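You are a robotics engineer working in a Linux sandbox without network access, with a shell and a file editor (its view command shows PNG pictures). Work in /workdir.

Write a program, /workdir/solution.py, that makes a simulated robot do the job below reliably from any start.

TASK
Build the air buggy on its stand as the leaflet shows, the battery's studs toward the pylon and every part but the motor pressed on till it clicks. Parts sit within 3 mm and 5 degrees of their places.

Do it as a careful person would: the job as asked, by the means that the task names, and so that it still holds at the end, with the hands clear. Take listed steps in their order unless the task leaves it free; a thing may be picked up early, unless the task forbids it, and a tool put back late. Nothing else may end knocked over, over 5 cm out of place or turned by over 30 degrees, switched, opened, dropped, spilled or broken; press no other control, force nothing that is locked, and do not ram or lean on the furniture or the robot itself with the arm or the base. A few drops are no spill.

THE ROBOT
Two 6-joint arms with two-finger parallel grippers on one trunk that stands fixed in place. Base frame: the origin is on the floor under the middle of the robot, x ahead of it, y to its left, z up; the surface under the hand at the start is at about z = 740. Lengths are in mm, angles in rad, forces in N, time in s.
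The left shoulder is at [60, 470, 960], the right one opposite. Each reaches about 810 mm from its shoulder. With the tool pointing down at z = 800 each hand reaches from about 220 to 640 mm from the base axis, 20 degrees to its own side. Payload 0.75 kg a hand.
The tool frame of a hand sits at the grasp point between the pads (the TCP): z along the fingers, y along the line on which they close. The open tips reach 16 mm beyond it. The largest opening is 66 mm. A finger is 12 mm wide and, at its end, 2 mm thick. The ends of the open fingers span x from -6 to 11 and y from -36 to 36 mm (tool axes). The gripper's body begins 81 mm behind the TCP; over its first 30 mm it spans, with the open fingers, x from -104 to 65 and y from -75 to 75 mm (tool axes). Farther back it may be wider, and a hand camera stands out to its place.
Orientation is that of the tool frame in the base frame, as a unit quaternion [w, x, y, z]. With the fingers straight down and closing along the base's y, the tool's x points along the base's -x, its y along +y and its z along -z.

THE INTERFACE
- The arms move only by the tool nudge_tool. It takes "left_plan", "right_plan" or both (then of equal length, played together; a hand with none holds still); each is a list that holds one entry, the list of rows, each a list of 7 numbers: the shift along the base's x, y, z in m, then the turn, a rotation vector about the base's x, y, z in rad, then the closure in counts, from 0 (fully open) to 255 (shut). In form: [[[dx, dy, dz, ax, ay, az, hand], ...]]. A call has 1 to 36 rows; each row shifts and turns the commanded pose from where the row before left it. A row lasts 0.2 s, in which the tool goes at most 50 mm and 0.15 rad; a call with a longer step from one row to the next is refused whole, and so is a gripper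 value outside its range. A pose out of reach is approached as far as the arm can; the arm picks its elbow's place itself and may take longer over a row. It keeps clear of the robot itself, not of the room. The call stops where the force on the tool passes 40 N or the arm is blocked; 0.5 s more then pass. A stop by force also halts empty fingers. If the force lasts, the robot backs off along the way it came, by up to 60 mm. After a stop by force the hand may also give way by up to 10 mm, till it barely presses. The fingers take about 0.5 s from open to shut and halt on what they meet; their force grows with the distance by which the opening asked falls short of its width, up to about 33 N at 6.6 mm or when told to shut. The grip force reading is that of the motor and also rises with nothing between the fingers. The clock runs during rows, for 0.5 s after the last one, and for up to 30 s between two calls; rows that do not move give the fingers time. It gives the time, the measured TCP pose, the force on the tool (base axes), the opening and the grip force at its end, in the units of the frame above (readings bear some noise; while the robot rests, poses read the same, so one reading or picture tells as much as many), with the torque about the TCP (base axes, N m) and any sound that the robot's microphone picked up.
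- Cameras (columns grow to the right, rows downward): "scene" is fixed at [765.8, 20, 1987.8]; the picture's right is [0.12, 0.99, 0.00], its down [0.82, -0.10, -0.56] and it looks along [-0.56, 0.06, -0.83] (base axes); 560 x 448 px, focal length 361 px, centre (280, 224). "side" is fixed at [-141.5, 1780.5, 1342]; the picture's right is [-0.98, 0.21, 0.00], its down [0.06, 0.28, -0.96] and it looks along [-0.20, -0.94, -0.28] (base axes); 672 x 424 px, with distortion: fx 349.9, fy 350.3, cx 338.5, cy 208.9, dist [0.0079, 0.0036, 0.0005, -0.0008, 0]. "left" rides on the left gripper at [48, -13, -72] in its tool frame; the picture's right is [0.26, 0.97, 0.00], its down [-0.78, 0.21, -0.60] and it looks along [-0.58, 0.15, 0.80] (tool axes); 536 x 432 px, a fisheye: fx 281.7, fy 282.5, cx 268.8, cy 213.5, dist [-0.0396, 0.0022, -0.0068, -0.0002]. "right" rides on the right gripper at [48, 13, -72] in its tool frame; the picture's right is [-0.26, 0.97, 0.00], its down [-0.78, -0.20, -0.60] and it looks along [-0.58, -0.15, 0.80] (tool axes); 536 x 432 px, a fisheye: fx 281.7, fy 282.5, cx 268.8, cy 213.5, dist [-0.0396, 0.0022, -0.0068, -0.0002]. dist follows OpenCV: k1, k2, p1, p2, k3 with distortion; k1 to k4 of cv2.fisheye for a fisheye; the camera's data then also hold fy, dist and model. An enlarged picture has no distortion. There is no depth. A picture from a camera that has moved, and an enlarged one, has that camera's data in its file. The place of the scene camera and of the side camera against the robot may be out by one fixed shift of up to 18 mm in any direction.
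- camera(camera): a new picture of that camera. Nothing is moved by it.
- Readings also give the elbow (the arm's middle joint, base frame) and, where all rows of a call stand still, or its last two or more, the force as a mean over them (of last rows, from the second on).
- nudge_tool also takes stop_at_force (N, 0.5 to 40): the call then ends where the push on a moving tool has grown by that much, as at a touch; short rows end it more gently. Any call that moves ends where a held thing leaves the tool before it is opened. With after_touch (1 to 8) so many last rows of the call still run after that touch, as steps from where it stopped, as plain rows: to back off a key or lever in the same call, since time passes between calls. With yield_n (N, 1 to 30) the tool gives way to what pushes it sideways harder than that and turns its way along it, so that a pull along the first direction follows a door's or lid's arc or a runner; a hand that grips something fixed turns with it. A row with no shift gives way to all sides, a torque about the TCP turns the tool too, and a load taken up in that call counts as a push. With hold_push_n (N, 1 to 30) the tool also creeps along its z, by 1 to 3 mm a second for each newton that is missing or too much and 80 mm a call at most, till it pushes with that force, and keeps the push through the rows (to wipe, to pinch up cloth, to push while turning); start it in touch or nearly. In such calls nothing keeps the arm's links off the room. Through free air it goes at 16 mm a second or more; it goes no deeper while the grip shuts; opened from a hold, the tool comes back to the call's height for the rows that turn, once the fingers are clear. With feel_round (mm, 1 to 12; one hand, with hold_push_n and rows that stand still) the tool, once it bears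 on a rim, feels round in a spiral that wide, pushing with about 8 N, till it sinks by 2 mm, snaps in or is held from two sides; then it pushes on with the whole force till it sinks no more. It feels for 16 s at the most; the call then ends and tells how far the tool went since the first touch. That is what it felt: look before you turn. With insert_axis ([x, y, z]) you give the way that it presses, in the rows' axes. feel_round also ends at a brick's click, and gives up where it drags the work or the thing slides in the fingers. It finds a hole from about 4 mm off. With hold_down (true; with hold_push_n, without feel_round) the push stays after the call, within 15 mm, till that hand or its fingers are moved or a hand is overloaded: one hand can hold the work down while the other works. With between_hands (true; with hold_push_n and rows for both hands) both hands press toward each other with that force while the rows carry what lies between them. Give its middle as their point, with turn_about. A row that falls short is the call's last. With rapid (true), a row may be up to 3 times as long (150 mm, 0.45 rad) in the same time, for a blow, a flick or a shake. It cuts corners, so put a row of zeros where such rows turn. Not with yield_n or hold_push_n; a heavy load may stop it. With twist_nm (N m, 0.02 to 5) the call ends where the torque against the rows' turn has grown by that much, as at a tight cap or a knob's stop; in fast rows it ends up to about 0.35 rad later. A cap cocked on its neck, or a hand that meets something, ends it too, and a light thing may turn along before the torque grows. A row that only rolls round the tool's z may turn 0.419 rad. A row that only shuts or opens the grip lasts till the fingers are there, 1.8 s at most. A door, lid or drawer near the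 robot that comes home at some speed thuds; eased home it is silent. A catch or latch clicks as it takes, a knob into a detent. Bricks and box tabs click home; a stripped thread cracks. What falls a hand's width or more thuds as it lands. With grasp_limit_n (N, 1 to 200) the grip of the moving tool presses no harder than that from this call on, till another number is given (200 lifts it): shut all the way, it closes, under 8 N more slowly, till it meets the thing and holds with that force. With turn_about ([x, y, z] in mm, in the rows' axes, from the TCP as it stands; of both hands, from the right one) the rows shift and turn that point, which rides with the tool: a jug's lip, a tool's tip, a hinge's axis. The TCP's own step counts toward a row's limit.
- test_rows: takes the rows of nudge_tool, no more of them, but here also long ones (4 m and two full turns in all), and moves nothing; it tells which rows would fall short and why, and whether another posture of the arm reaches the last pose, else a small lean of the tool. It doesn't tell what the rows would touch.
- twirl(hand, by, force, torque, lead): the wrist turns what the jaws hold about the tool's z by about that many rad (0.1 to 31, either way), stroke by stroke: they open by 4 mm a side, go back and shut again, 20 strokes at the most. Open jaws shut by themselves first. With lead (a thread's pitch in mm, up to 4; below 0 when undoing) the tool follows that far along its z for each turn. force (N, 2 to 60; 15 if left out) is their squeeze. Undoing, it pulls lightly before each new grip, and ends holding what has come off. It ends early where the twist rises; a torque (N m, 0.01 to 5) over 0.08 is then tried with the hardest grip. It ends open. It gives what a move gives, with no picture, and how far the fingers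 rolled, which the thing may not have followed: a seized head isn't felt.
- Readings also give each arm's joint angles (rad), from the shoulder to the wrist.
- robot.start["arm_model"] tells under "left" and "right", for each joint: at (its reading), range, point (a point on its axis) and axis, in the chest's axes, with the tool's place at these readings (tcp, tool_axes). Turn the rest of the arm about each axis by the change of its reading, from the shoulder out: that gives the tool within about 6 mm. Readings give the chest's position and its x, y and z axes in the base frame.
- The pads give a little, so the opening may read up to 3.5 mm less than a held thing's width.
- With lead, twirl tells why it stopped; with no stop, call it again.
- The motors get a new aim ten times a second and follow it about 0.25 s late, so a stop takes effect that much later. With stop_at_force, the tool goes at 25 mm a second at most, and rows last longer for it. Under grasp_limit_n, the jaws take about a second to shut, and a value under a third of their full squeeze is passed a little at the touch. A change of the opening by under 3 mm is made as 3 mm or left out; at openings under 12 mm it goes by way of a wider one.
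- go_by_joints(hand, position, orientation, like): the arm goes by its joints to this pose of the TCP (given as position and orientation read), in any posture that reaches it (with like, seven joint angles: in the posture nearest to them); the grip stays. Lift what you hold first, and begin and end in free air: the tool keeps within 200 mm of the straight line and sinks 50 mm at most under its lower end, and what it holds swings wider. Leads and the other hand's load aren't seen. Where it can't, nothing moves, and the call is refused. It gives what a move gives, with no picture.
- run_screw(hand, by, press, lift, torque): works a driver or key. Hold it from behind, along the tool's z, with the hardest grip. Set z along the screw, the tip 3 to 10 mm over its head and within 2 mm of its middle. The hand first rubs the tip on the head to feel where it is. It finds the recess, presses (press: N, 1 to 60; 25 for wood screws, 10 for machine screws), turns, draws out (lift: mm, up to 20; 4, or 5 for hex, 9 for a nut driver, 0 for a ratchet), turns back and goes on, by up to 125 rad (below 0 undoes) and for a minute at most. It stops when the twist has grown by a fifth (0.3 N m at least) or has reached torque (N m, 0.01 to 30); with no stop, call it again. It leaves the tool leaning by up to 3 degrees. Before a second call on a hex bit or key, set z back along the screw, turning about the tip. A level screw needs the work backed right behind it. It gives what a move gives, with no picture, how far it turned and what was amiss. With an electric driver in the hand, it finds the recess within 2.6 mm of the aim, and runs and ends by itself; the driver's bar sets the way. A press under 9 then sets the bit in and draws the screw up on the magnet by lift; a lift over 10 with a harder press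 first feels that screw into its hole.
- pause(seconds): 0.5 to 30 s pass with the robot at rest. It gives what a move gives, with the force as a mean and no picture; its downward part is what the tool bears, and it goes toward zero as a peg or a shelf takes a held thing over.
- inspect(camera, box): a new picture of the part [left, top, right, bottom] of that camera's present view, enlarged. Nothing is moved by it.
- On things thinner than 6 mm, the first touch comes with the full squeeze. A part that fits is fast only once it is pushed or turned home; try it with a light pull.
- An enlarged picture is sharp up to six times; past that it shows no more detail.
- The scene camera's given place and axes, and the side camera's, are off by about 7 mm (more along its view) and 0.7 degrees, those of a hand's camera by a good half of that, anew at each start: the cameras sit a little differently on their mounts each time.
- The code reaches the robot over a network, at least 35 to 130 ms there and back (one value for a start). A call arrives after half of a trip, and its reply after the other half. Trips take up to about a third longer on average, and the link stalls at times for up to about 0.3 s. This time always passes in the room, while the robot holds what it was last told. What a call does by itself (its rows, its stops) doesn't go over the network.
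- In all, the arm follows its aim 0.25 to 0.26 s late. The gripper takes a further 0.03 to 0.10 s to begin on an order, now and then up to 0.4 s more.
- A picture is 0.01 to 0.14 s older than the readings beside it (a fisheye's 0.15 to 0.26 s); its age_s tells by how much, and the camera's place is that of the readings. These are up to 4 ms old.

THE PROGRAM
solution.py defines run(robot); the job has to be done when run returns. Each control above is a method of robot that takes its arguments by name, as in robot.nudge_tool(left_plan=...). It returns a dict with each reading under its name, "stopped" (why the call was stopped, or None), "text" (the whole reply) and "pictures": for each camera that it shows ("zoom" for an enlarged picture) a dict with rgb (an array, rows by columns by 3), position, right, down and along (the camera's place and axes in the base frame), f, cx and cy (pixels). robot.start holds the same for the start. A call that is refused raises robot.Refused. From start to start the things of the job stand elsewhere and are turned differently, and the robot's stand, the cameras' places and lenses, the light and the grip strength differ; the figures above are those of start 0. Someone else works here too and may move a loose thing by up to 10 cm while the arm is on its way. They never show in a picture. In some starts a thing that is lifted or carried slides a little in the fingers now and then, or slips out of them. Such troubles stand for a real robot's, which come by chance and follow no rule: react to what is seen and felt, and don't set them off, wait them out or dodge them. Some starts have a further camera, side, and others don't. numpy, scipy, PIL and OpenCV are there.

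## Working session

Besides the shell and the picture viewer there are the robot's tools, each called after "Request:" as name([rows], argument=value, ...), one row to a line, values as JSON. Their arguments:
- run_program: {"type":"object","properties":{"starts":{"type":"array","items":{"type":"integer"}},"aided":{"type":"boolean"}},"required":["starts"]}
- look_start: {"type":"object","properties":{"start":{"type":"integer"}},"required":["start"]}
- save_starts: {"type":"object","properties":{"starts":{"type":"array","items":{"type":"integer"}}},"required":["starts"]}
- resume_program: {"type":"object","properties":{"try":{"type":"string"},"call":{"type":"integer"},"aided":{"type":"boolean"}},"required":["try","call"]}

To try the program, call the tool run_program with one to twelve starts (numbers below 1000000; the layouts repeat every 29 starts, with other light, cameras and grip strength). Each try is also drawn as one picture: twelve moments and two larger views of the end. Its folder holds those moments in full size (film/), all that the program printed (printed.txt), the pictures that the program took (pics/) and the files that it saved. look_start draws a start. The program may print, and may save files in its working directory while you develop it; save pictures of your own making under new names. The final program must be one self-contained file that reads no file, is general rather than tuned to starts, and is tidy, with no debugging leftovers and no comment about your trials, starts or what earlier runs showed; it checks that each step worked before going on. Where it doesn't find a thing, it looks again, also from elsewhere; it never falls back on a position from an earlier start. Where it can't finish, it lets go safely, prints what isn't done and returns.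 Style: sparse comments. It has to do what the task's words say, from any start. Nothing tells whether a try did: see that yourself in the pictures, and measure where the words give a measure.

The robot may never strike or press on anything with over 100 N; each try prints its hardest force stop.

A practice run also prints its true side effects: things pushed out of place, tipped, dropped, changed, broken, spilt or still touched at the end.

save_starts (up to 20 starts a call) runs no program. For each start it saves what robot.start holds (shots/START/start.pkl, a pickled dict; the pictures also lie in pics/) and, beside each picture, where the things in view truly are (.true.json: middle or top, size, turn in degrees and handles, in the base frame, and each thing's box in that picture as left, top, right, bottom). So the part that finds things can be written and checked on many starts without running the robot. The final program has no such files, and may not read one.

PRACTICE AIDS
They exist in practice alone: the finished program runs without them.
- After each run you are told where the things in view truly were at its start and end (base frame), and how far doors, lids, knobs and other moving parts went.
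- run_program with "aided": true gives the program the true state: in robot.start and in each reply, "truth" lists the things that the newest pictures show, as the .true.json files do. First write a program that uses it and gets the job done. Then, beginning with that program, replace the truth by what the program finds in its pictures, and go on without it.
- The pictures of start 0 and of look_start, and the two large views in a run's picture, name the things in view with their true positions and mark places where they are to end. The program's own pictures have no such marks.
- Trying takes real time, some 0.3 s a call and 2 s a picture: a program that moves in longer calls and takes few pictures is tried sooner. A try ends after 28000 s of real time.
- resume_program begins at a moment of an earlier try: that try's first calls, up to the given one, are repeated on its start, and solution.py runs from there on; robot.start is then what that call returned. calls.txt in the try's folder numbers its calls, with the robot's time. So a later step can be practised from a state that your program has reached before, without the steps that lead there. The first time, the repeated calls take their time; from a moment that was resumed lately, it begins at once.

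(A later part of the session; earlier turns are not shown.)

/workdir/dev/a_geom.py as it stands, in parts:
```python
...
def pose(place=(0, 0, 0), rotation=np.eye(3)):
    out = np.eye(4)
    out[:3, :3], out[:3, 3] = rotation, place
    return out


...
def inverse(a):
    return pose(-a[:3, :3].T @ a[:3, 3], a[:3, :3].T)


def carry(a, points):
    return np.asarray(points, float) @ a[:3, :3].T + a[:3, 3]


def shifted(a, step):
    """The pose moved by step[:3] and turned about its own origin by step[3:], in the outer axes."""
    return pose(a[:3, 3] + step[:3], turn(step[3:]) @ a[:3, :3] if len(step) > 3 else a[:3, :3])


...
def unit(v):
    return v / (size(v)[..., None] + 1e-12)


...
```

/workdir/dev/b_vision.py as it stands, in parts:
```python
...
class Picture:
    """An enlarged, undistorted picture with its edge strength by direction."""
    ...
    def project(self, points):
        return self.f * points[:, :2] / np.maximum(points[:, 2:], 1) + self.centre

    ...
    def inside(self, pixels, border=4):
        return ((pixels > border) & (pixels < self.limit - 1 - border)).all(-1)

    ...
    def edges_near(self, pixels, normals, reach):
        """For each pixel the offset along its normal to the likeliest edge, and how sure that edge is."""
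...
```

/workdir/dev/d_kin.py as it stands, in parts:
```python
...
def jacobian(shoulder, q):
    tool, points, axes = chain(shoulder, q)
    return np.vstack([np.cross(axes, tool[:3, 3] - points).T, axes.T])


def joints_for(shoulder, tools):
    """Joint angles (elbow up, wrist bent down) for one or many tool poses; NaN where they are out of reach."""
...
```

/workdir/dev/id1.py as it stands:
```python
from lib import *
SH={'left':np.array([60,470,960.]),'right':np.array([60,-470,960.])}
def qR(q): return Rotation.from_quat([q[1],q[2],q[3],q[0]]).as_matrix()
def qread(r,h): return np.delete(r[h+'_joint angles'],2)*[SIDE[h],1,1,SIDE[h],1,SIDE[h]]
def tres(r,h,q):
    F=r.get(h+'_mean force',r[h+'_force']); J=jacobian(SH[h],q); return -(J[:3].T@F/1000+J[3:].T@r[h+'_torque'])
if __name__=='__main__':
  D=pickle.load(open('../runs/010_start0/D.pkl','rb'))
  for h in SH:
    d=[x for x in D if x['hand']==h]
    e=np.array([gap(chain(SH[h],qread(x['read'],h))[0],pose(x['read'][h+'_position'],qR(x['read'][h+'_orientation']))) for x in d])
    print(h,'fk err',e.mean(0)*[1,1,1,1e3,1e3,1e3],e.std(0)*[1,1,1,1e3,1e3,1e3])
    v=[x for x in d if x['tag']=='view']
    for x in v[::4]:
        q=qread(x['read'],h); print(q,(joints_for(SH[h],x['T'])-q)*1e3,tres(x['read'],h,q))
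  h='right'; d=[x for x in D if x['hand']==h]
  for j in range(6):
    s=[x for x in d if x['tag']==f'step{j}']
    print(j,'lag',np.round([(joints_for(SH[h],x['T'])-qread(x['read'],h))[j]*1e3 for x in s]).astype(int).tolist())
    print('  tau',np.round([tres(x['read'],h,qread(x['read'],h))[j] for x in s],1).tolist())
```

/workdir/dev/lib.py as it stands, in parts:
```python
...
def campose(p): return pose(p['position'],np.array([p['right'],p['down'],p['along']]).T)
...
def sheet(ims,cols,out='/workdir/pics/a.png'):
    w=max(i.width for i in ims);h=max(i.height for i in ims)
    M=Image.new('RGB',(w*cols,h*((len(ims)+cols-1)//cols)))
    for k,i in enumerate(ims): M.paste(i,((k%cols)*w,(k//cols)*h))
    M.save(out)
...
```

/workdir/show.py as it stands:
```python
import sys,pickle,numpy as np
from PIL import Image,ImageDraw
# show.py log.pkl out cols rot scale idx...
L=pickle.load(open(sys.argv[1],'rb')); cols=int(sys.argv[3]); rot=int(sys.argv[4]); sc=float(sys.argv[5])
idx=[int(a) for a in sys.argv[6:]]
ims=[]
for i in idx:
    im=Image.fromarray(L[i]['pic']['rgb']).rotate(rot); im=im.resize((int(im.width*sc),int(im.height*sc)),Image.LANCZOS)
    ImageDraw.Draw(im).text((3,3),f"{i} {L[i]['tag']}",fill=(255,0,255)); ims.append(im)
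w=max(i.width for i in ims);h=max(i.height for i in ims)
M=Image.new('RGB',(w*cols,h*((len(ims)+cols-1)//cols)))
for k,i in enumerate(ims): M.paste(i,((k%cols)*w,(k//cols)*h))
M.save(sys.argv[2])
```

```bash
cd /workdir/dev; cat > id2.py <<'E'
from id1 import *
D=pickle.load(open('../runs/010_start0/D.pkl','rb'))
h='right'; d=[x for x in D if x['hand']==h]
for j in (0,2,3):
    s=[x for x in d if x['tag']==f'step{j}']
    q0=joints_for(SH[h],s[0]['T'])
    for x in s[:13]:
        r=x['read']; print(j,np.round((joints_for(SH[h],x['T'])-q0)[j]*1e3),np.round((qread(r,h)-q0)*1e3).astype(int),r[h+'_position'],r[h+'_mean force'])
for x in d:
    if x['tag']=='creep': r=x['read']; print(np.round((qread(r,h)-joints_for(SH[h],x['T']))*1e3).astype(int),r[h+'_position'],r[h+'_mean force'])
D=pickle.load(open('../runs/007_start0/D.pkl','rb'))
for x in D[14:40:2]:
    r=x['read']; q=qread(r,h); J=jacobian(SH[h],q)
    print(x['tag'],np.round((joints_for(SH[h],pose(x['p'],x['R']))-q)*1e3).astype(int),-J[:3].T@r[h+'_mean force']/1000,-J[3:].T@r[h+'_torque'])
E
python3 id2.py
```

```text
0 0.0 [ 1 27 21 -5 -8  7] [395.9, -54.3, 879.5] [3.23, 4.53, -1.14]
0 3.0 [ 1 27 21 -3 -5  2] [395.2, -54.4, 879.8] [0.69, 0.8, -2.28]
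0 6.0 [ 2 25 19 -3 -3  2] [394.0, -53.4, 880.5] [1.15, 1.27, -1.95]
0 9.0 [ 6 25 19 -3 -3  4] [392.8, -52.4, 880.8] [1.67, 2.18, -1.28]
0 12.0 [ 8 25 19 -2 -1  2] [391.5, -51.5, 881.3] [0.02, -0.1, -1.95]
0 15.0 [11 24 19 -2 -1  2] [390.5, -50.4, 881.7] [0.62, 0.7, -1.58]
0 12.0 [11 24 19 -2 -1  2] [390.6, -50.3, 882.0] [1.38, 1.27, -0.9]
0 9.0 [11 24 17 -2 -1  0] [390.6, -50.2, 882.5] [0.19, -0.18, -1.91]
0 6.0 [ 6 24 17  0 -1  0] [392.5, -51.9, 882.8] [2.68, 4.0, -0.61]
0 3.0 [ 4 22 17  2 -1  0] [393.5, -52.6, 882.8] [2.29, 2.72, -0.97]
0 0.0 [ 1 22 17  2 -1 -2] [394.9, -53.3, 883.4] [-0.09, 0.16, -1.43]
0 -3.0 [-1 22 10  2  4  0] [396.0, -53.4, 885.3] [-1.27, -1.89, -1.13]
0 -6.0 [-5 22  8  2  4  0] [397.6, -54.5, 885.7] [-1.38, -1.87, -1.17]
2 0.0 [-2  3 16  0 -5  4] [398.0, -54.2, 892.7] [-2.01, -2.83, 0.47]
2 5.0 [-2  3 24  0 -8  4] [396.8, -55.4, 890.1] [-1.07, -1.35, 0.73]
2 10.0 [-2  3 29  0 -8  4] [395.9, -56.6, 888.1] [-0.42, -0.61, 0.36]
2 15.0 [-2  3 33  0 -8  4] [395.4, -57.1, 887.2] [1.36, 1.63, 1.37]
2 20.0 [-2  3 38  0 -8  4] [394.7, -57.9, 885.6] [1.14, 0.94, 1.06]
2 25.0 [ -2   3  49   0 -10   4] [392.8, -60.3, 882.4] [1.92, 1.91, 1.23]
2 20.0 [-2  5 40  0 -1  4] [393.5, -59.5, 885.0] [-4.32, -5.44, -0.65]
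2 15.0 [ -2   5  40   0 -10   4] [394.5, -58.3, 885.0] [0.87, 1.12, 0.51]
2 10.0 [-2  5 35  0 -6  4] [394.5, -57.9, 886.1] [-3.58, -4.3, -1.03]
2 5.0 [-2  6 19  0  2  4] [395.9, -56.1, 889.6] [-4.34, -5.62, -0.73]
2 0.0 [-2  6 21  0 -8  4] [396.8, -54.8, 889.0] [2.11, 2.39, 0.88]
2 -5.0 [ 0  6 21  0 -6  4] [396.6, -55.0, 889.0] [-2.33, -3.04, -1.02]
2 -10.0 [ 0  6 16  0 -5  4] [397.1, -54.5, 890.1] [-2.55, -3.56, -0.6]
3 0.0 [ 0  8 17 -6 -5  4] [397.5, -53.9, 890.5] [-2.3, -3.03, -0.79]
3 6.0 [ 0  8 19  6 -5  2] [395.8, -52.4, 890.4] [1.67, 2.11, 0.38]
3 12.0 [ 0  8 19  6 -5  2] [395.7, -52.4, 890.3] [0.29, 0.38, 0.2]
3 18.0 [ 0  8 19 17 -5  0] [394.1, -51.0, 890.2] [-1.53, -1.44, -0.56]
3 24.0 [ 0  8 19 17 -5  0] [394.0, -51.0, 890.1] [-0.52, -0.19, 0.54]
3 30.0 [-2  8 17 29 -5  0] [392.2, -49.6, 890.2] [-1.8, -2.0, -0.68]
3 24.0 [-2  8 19 27 -5  0] [392.6, -49.8, 890.2] [0.81, 1.27, 0.21]
3 18.0 [-2  8 17 20  1  0] [393.2, -51.3, 890.3] [-2.46, -2.84, -0.7]
3 12.0 [-2 10 17 20  1  0] [393.3, -51.2, 890.4] [-2.96, -3.62, -0.19]
3 6.0 [-2 10 17 10 -5  0] [395.5, -51.8, 890.1] [1.62, 2.32, 0.73]
3 0.0 [-2 10 17  3  1  0] [396.0, -53.5, 890.4] [-2.75, -3.61, -0.7]
3 -6.0 [-2 10 17  1  1  0] [396.1, -53.4, 890.5] [-2.42, -2.81, -0.68]
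3 -12.0 [-2 10 17 -8 -5  0] [398.1, -53.7, 890.2] [2.02, 2.7, 0.74]
[ 0 12 17  0 -1 -5] [397.1, -54.4, 889.2] [-2.07, -2.55, -0.75]
[ 0 12 17  0 -1 -5] [397.2, -54.4, 889.4] [-1.77, -2.14, -0.59]
[ 0 12 17  0 -1 -5] [397.2, -54.3, 889.5] [-1.53, -1.8, -0.37]
[ 0 12 15  0 -1 -5] [397.4, -54.0, 889.3] [-1.21, -1.38, -0.31]
[ 0 12 15  0  1 -5] [397.5, -54.0, 889.3] [-1.28, -1.11, -0.24]
[ 0 12 15  0  1 -5] [397.5, -53.9, 889.5] [-1.9, -2.38, -0.41]
press [ 0 -9  0 -2 -5  2] [ 0.14  0.87  0.4   0.05 -0.04  0.  ] [-0.01 -0.15 -0.15  0.01 -0.15  0.01]
press [ 0 -8  0 -2 -7  2] [ 0.09  0.86  0.36  0.03 -0.06  0.  ] [-0.02 -0.13 -0.13  0.02 -0.13  0.02]
press [  2   0   4  -2 -14   4] [ 0.08  5.14  1.32  0.03 -1.02 -0.  ] [-0.01 -0.21 -0.21 -0.04 -0.21  0.01]
press [  2  11   3  -2 -16   6] [ 0.13  8.02  2.4   0.04 -1.31  0.  ] [-0.06 -0.27 -0.27 -0.12 -0.27  0.06]
press [  2  22   5  -2 -21   7] [ 0.15 10.31  2.55  0.05 -2.08 -0.  ] [-0.07 -0.38 -0.38 -0.08 -0.38  0.07]
drag [-14  23   5  -3 -13   4] [-0.81 10.02  1.88 -0.28 -2.52 -0.  ] [-0.06 -0.14 -0.14 -0.08 -0.14  0.06]
drag [ 6 13 22 -3  0  6] [ 0.17 10.82  7.03  0.04  1.34 -0.  ] [ 0.   -0.17 -0.17 -0.12 -0.17 -0.01]
drag [18 12 27  0  4  1] [ 0.98 10.39  7.84  0.32  2.13  0.  ] [ 0.01 -0.09 -0.09 -0.08 -0.09 -0.01]
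drag [ 0 20  7  0 -8  2] [ 0.14  9.39  2.65  0.05 -1.6   0.  ] [-0.06 -0.04 -0.04 -0.   -0.04  0.06]
drag [  9  24  -1   0 -12  12] [ 0.72  9.62  1.78  0.24 -2.45  0.  ] [-0.06 -0.1  -0.1  -0.06 -0.1   0.06]
drag [-1 13 21  0  6 -3] [-0.11 10.04  7.67 -0.04  2.15  0.  ] [-0.03 -0.09 -0.09 -0.02 -0.09  0.03]
drag [-10  12  27  -2   5  -6] [-0.63 10.26  7.86 -0.21  2.17 -0.  ] [ 0.01 -0.08 -0.08 -0.03 -0.08 -0.01]
drag [  2  24   0  -3 -10   9] [ 0.19  9.96  1.8   0.06 -2.5  -0.  ] [-0.03 -0.11 -0.11 -0.11 -0.11  0.03]
```

```bash
cd /workdir/dev
cat > fit_fing.py <<'E'
from dims import *
from scipy.optimize import least_squares
L=pickle.load(open('/workdir/runs/007_start0/log.pkl','rb'))
ims=[]
for i in (0,2,25,27):
    rgb=L[i]['pic']['rgb']; g=(255*(rgb/255.)**0.5).astype(np.uint8)
    im=Image.fromarray(g)
    if i==25: im=im.crop((240,50,480,290)).resize((536,536),Image.LANCZOS)
    if i==27: im=im.crop((230,20,490,280)).resize((536,536),Image.LANCZOS)
    ims.append(im.rotate(180))
sheet(ims,2)
E
python3 fit_fing.py
```

```text
(no output)
```

View /workdir/pics/a.png

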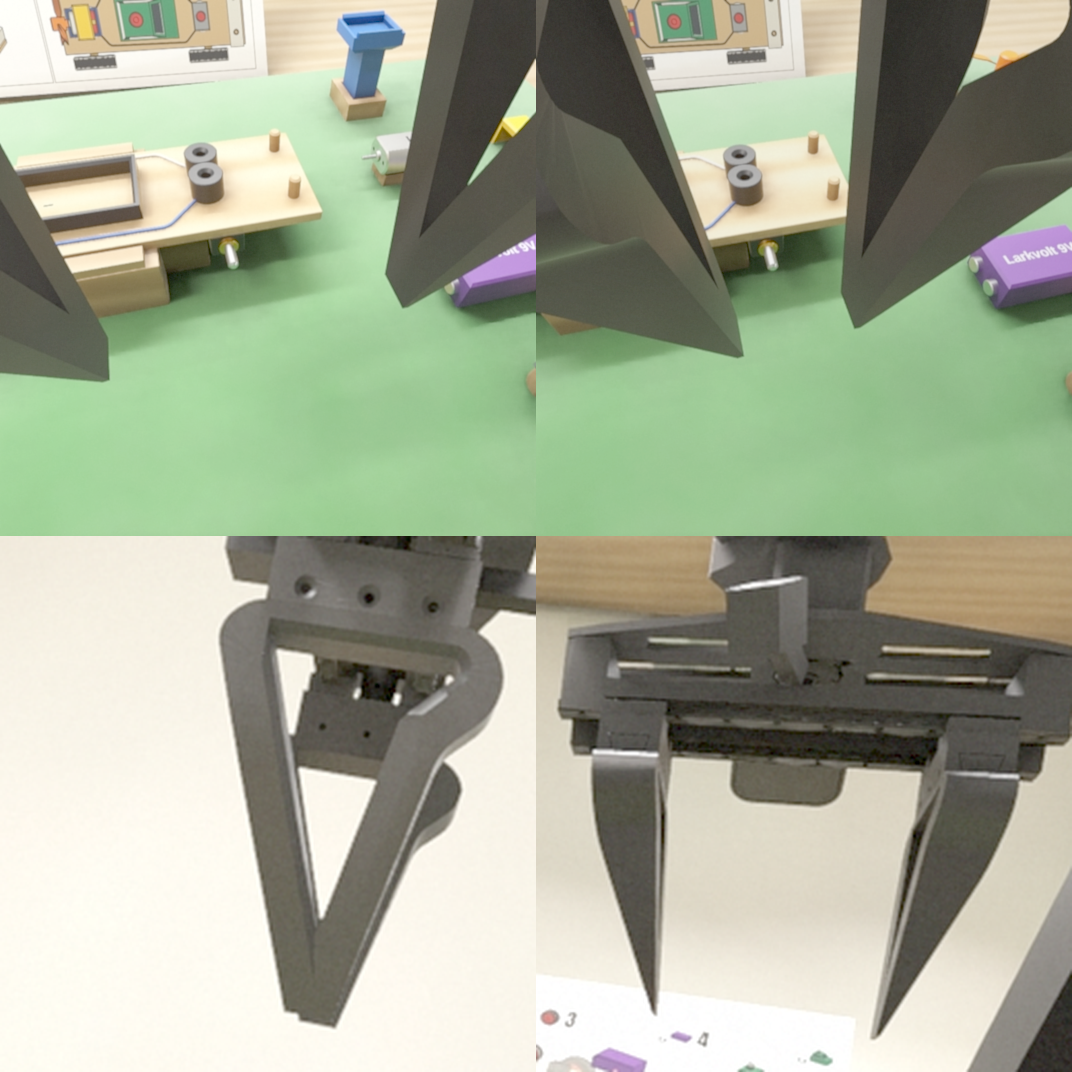

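```bash
cd /workdir/dev; cat > fit_fing.py <<'E'
from id1 import *
from scipy.optimize import least_squares
def finger(w,s,a,xc,xd,t0,t1,t2,sl,y0):
    y=w/2+y0
    P=[(-a,y,16),(a,y,16),(-a,y+t0,16),(a,y+t0,16),(xc,y+sl,-20),(xd,y+sl,-20),(xc,y+t1,-20),(xd,y+t2,-20)]
    return np.array(P)*[1,s,1]
L=pickle.load(open('/workdir/runs/007_start0/log.pkl','rb'))[:3]
h='right'; r=L[0]['read']; T=pose(r[h+'_position'],qR(r[h+'_orientation'])); M0=inverse(campose(L[0]['pic']))@T
print(inverse(M0))
pts={0:[(386,272),(403,306),(108,338),(108,380)],2:[(305,293),(320,328),(202,322),(205,357)]}
def res(x):
    M=shifted(M0,x[:6]); out=list(x[:6]*[.1,.1,.1,100,100,100])
    for i,u in pts.items():
        p=L[i]['pic']; w=L[i]['read'][h+'_grip_width']/2+x[7]
        c=carry(M,[(-x[6],-w,16),(x[6],-w,16),(-x[6],w,16),(x[6],w,16)])
        out+=list((p['f']*c[:,:2]/c[:,2:]+[p['cx'],p['cy']]-(536-np.array(u))).ravel())
    return out
s=least_squares(res,np.r_[np.zeros(6),6,0]); print(s.x*[1,1,1,57,57,57,1,1],np.abs(s.fun).max())
M=shifted(M0,s.x[:6]); print(inverse(M))
# edge fit
par=dict(a=s.x[6],xc=-10.5,xd=18,t0=.8,t1=12,t2=12,sl=1,y0=s.x[7])
pics=[Picture(l['pic']) for l in L]
def segs(M,par,w):
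    out=[]
    for sg in(-1,1):
        P=carry(M,finger(w,sg,**par)); out+=[(P[0],P[4]),(P[0],P[1]),(P[3],P[7])]
    return out
def sample(M,par,i):
    U=[];N=[]
    for a,b in segs(M,par,L[i]['read'][h+'_grip_width']):
        t=np.linspace(.08,.92,25)[:,None]; U.append(pics[i].project(a+(b-a)*t)); d=np.diff(pics[i].project(np.array([a,b])),axis=0)[0]; N.append(np.tile(unit(d[::-1]*[1,-1]),(25,1)))
    return np.vstack(U),np.vstack(N)
keys=['a','xc','xd','t0','t2','sl','y0']; x=np.r_[s.x[:6],[par[k] for k in keys]]
def un(x): return shifted(M0,x[:6]),{**par,**dict(zip(keys,x[6:]))}
x0=x.copy()
for reach in (25,20,12,8,5,3,3):
    obs=[]
    for i in range(3):
        U,N=sample(*un(x),i); off,sure=pics[i].edges_near(U,N,reach); obs.append((U+N*off[:,None],N,sure*pics[i].inside(U)*(sure>.5)))
    def res(x): return np.r_[x[:6]*[.1,.1,.1,100,100,100],(x[6:]-x0[6:])*.2,np.concatenate([((sample(*un(x),i)[0]-o[0])*o[1]).sum(1)*o[2] for i,o in enumerate(obs)])]
    s=least_squares(res,x,loss='cauchy',f_scale=reach/4); x=s.x
print(x[:6]*[1,1,1,57,57,57],un(x)[1],np.sqrt((s.fun**2).mean())); print(inverse(un(x)[0]))
ims=[]
for i in range(3):
    im=Image.fromarray((255*(pics[i].rgb/255.)**0.6).astype(np.uint8)); d=ImageDraw.Draw(im)
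    for u in sample(*un(x),i)[0]: d.point(tuple(u+.5),fill=(255,0,0))
    ims.append(im.rotate(180))
sheet(ims,3)
E
python3 fit_fing.py
```

```text
[[ -0.25  -0.78  -0.58  48.47]
 [  0.97  -0.2   -0.15  12.45]
 [ -0.    -0.6    0.8  -72.18]
 [  0.     0.     0.     1.  ]]
[ 2.86 -1.87 -3.66  0.   -0.2  -0.64  4.74  0.14] 3.699321460485635
[[ -0.26  -0.77  -0.58  45.75]
 [  0.97  -0.22  -0.15   8.43]
 [ -0.01  -0.6    0.8  -70.32]
 [  0.     0.     0.     1.  ]]
[ 2.46 -1.63 -3.89  0.08  0.75 -0.06] {'a': np.float64(4.891354089390845), 'xc': np.float64(-17.392121031015193), 'xd': np.float64(12.325380172820223), 't0': np.float64(2.1016040587321334), 't1': 12, 't2': np.float64(17.91245147801621), 'sl': np.float64(3.521705930985915), 'y0': np.float64(-0.16563383403058596)} 0.22273403533022063
[[ -0.26  -0.78  -0.57  45.42]
 [  0.97  -0.21  -0.16  10.26]
 [  0.01  -0.6    0.8  -69.99]
 [  0.     0.     0.     1.  ]]
```

View /workdir/pics/a.png

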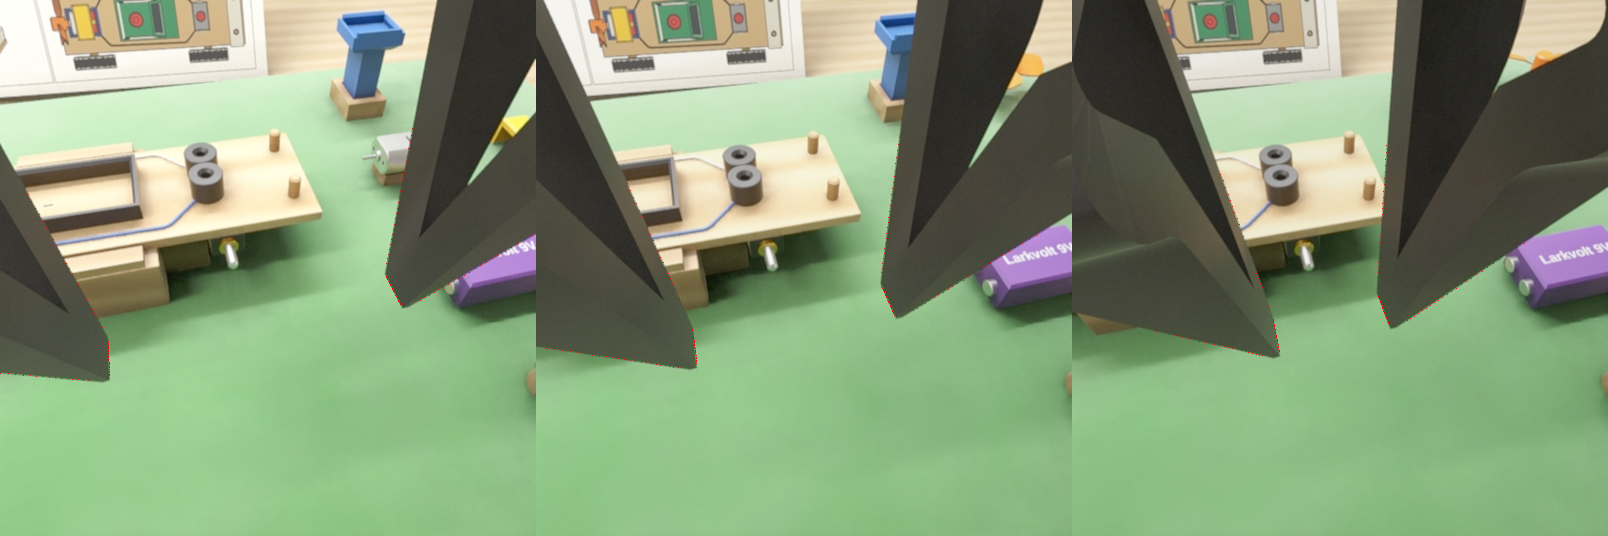

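```bash
cd /workdir
python3 - <<'E'
import pickle
L=pickle.load(open('runs/010_start0/log.pkl','rb'))
print([(i,l['tag']) for i,l in enumerate(L) if l['tag']!='chassis'])
E
python3 show.py runs/010_start0/log.pkl pics/a.png 4 180 0.75 30 31 32 33 35 36 37 38
```

```text
[(30, 'pylon 0 0'), (31, 'pylon 60 -10'), (32, 'pylon 90 35'), (33, 'pylon 130 0'), (34, 'pylon -40 10'), (35, 'prop 0 0'), (36, 'prop 60 -10'), (37, 'prop 90 35'), (38, 'prop 130 0'), (39, 'prop -40 10'), (40, 'beacon 0 0'), (41, 'beacon 60 -10')]
```

View /workdir/pics/a.png

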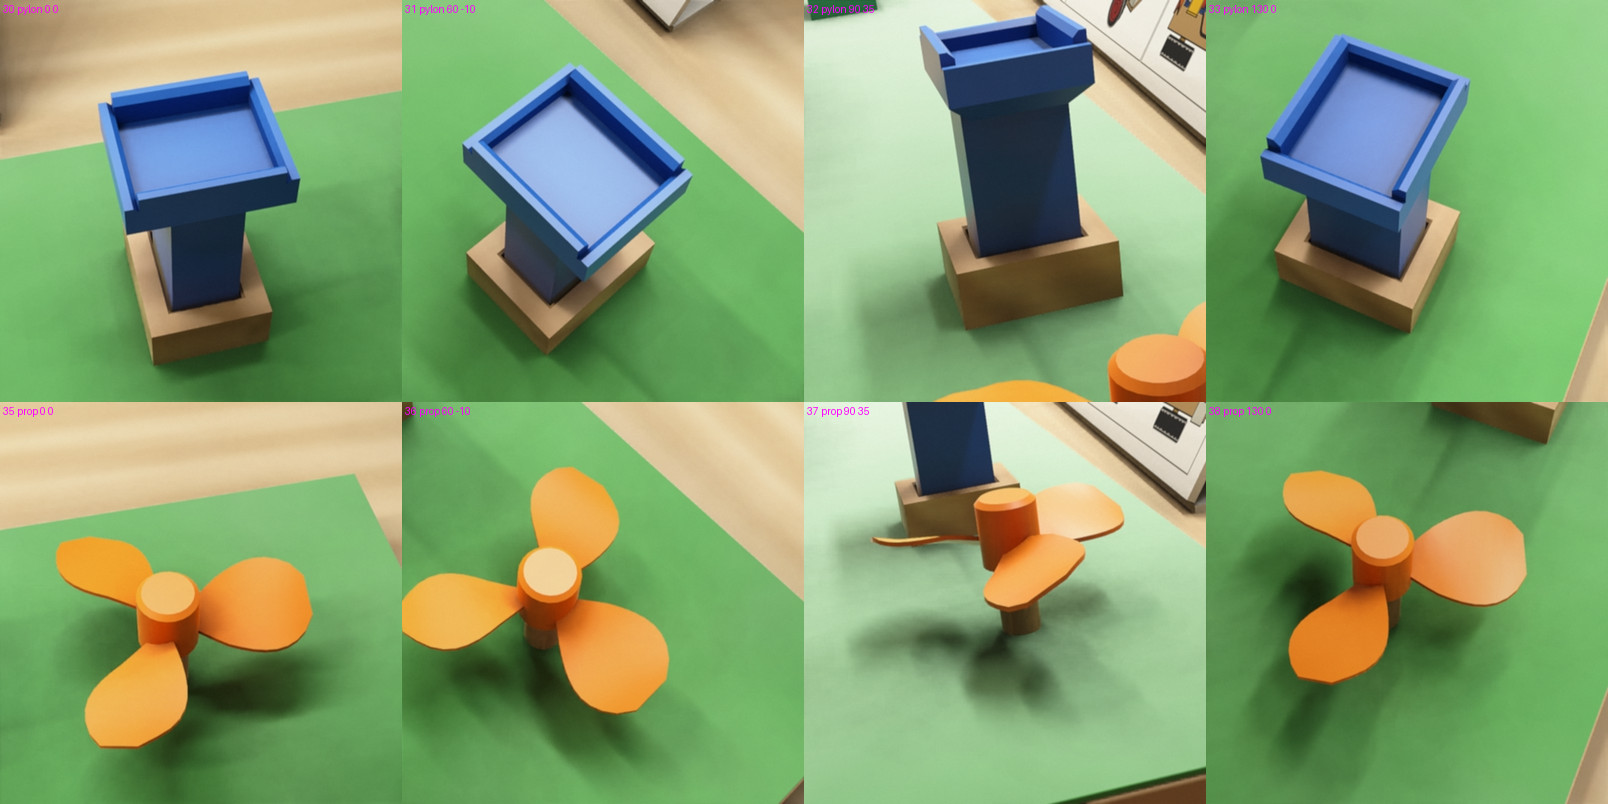

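```bash
cd /workdir && ls -la . dev
```

```text
.:
total 60
drwxr-xr-x  7 agent agent  4096 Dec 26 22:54 .
drwxr-xr-x 22 root  root   4096 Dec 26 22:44 ..
drwxr-xr-x  2 agent agent  4096 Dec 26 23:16 dev
-rw-r--r--  1 agent agent   572 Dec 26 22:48 mont.py
drwxr-xr-x  2 agent agent  4096 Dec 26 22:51 pics
drwxr-xr-x 10 agent agent  4096 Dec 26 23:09 runs
drwxr-xr-x 34 agent agent  4096 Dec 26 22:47 shots
-rw-r--r--  1 agent agent   674 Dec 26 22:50 show.py
-rw-r--r--  1 agent agent 14235 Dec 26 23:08 solution.py
drwxr-xr-x  3 agent agent  4096 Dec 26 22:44 start0
-rw-r--r--  1 agent agent   535 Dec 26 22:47 tab.py

dev:
total 20320
drwxr-xr-x 2 agent agent     4096 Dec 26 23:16 .
drwxr-xr-x 7 agent agent     4096 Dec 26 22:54 ..
-rw-r--r-- 1 agent agent     6935 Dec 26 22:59 a_geom.py
-rw-r--r-- 1 agent agent     7096 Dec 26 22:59 b_vision.py
-rw-r--r-- 1 agent agent     2518 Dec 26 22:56 base0.py
-rw-r--r-- 1 agent agent 10362726 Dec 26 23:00 chviews.pkl
-rw-r--r-- 1 agent agent 10362726 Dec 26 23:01 chviews2.pkl
-rw-r--r-- 1 agent agent     2120 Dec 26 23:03 d_kin.py
-rw-r--r-- 1 agent agent     1807 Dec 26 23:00 dims.py
-rw-r--r-- 1 agent agent     1322 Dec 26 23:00 fit_ch.py
-rw-r--r-- 1 agent agent     2516 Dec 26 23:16 fit_fing.py
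-rw-r--r-- 1 agent agent     3863 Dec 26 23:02 fit_parts.py
-rw-r--r-- 1 agent agent     1198 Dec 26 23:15 id1.py
-rw-r--r-- 1 agent agent      817 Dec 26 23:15 id2.py
-rw-r--r-- 1 agent agent     1524 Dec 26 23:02 lib.py
-rw-r--r-- 1 agent agent     1191 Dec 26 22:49 survey1.py
-rw-r--r-- 1 agent agent     2287 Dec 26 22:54 t2.py
-rw-r--r-- 1 agent agent     1218 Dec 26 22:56 t3.py
-rw-r--r-- 1 agent agent     2662 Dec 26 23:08 t4.py
-rw-r--r-- 1 agent agent     4053 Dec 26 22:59 tri.py
```

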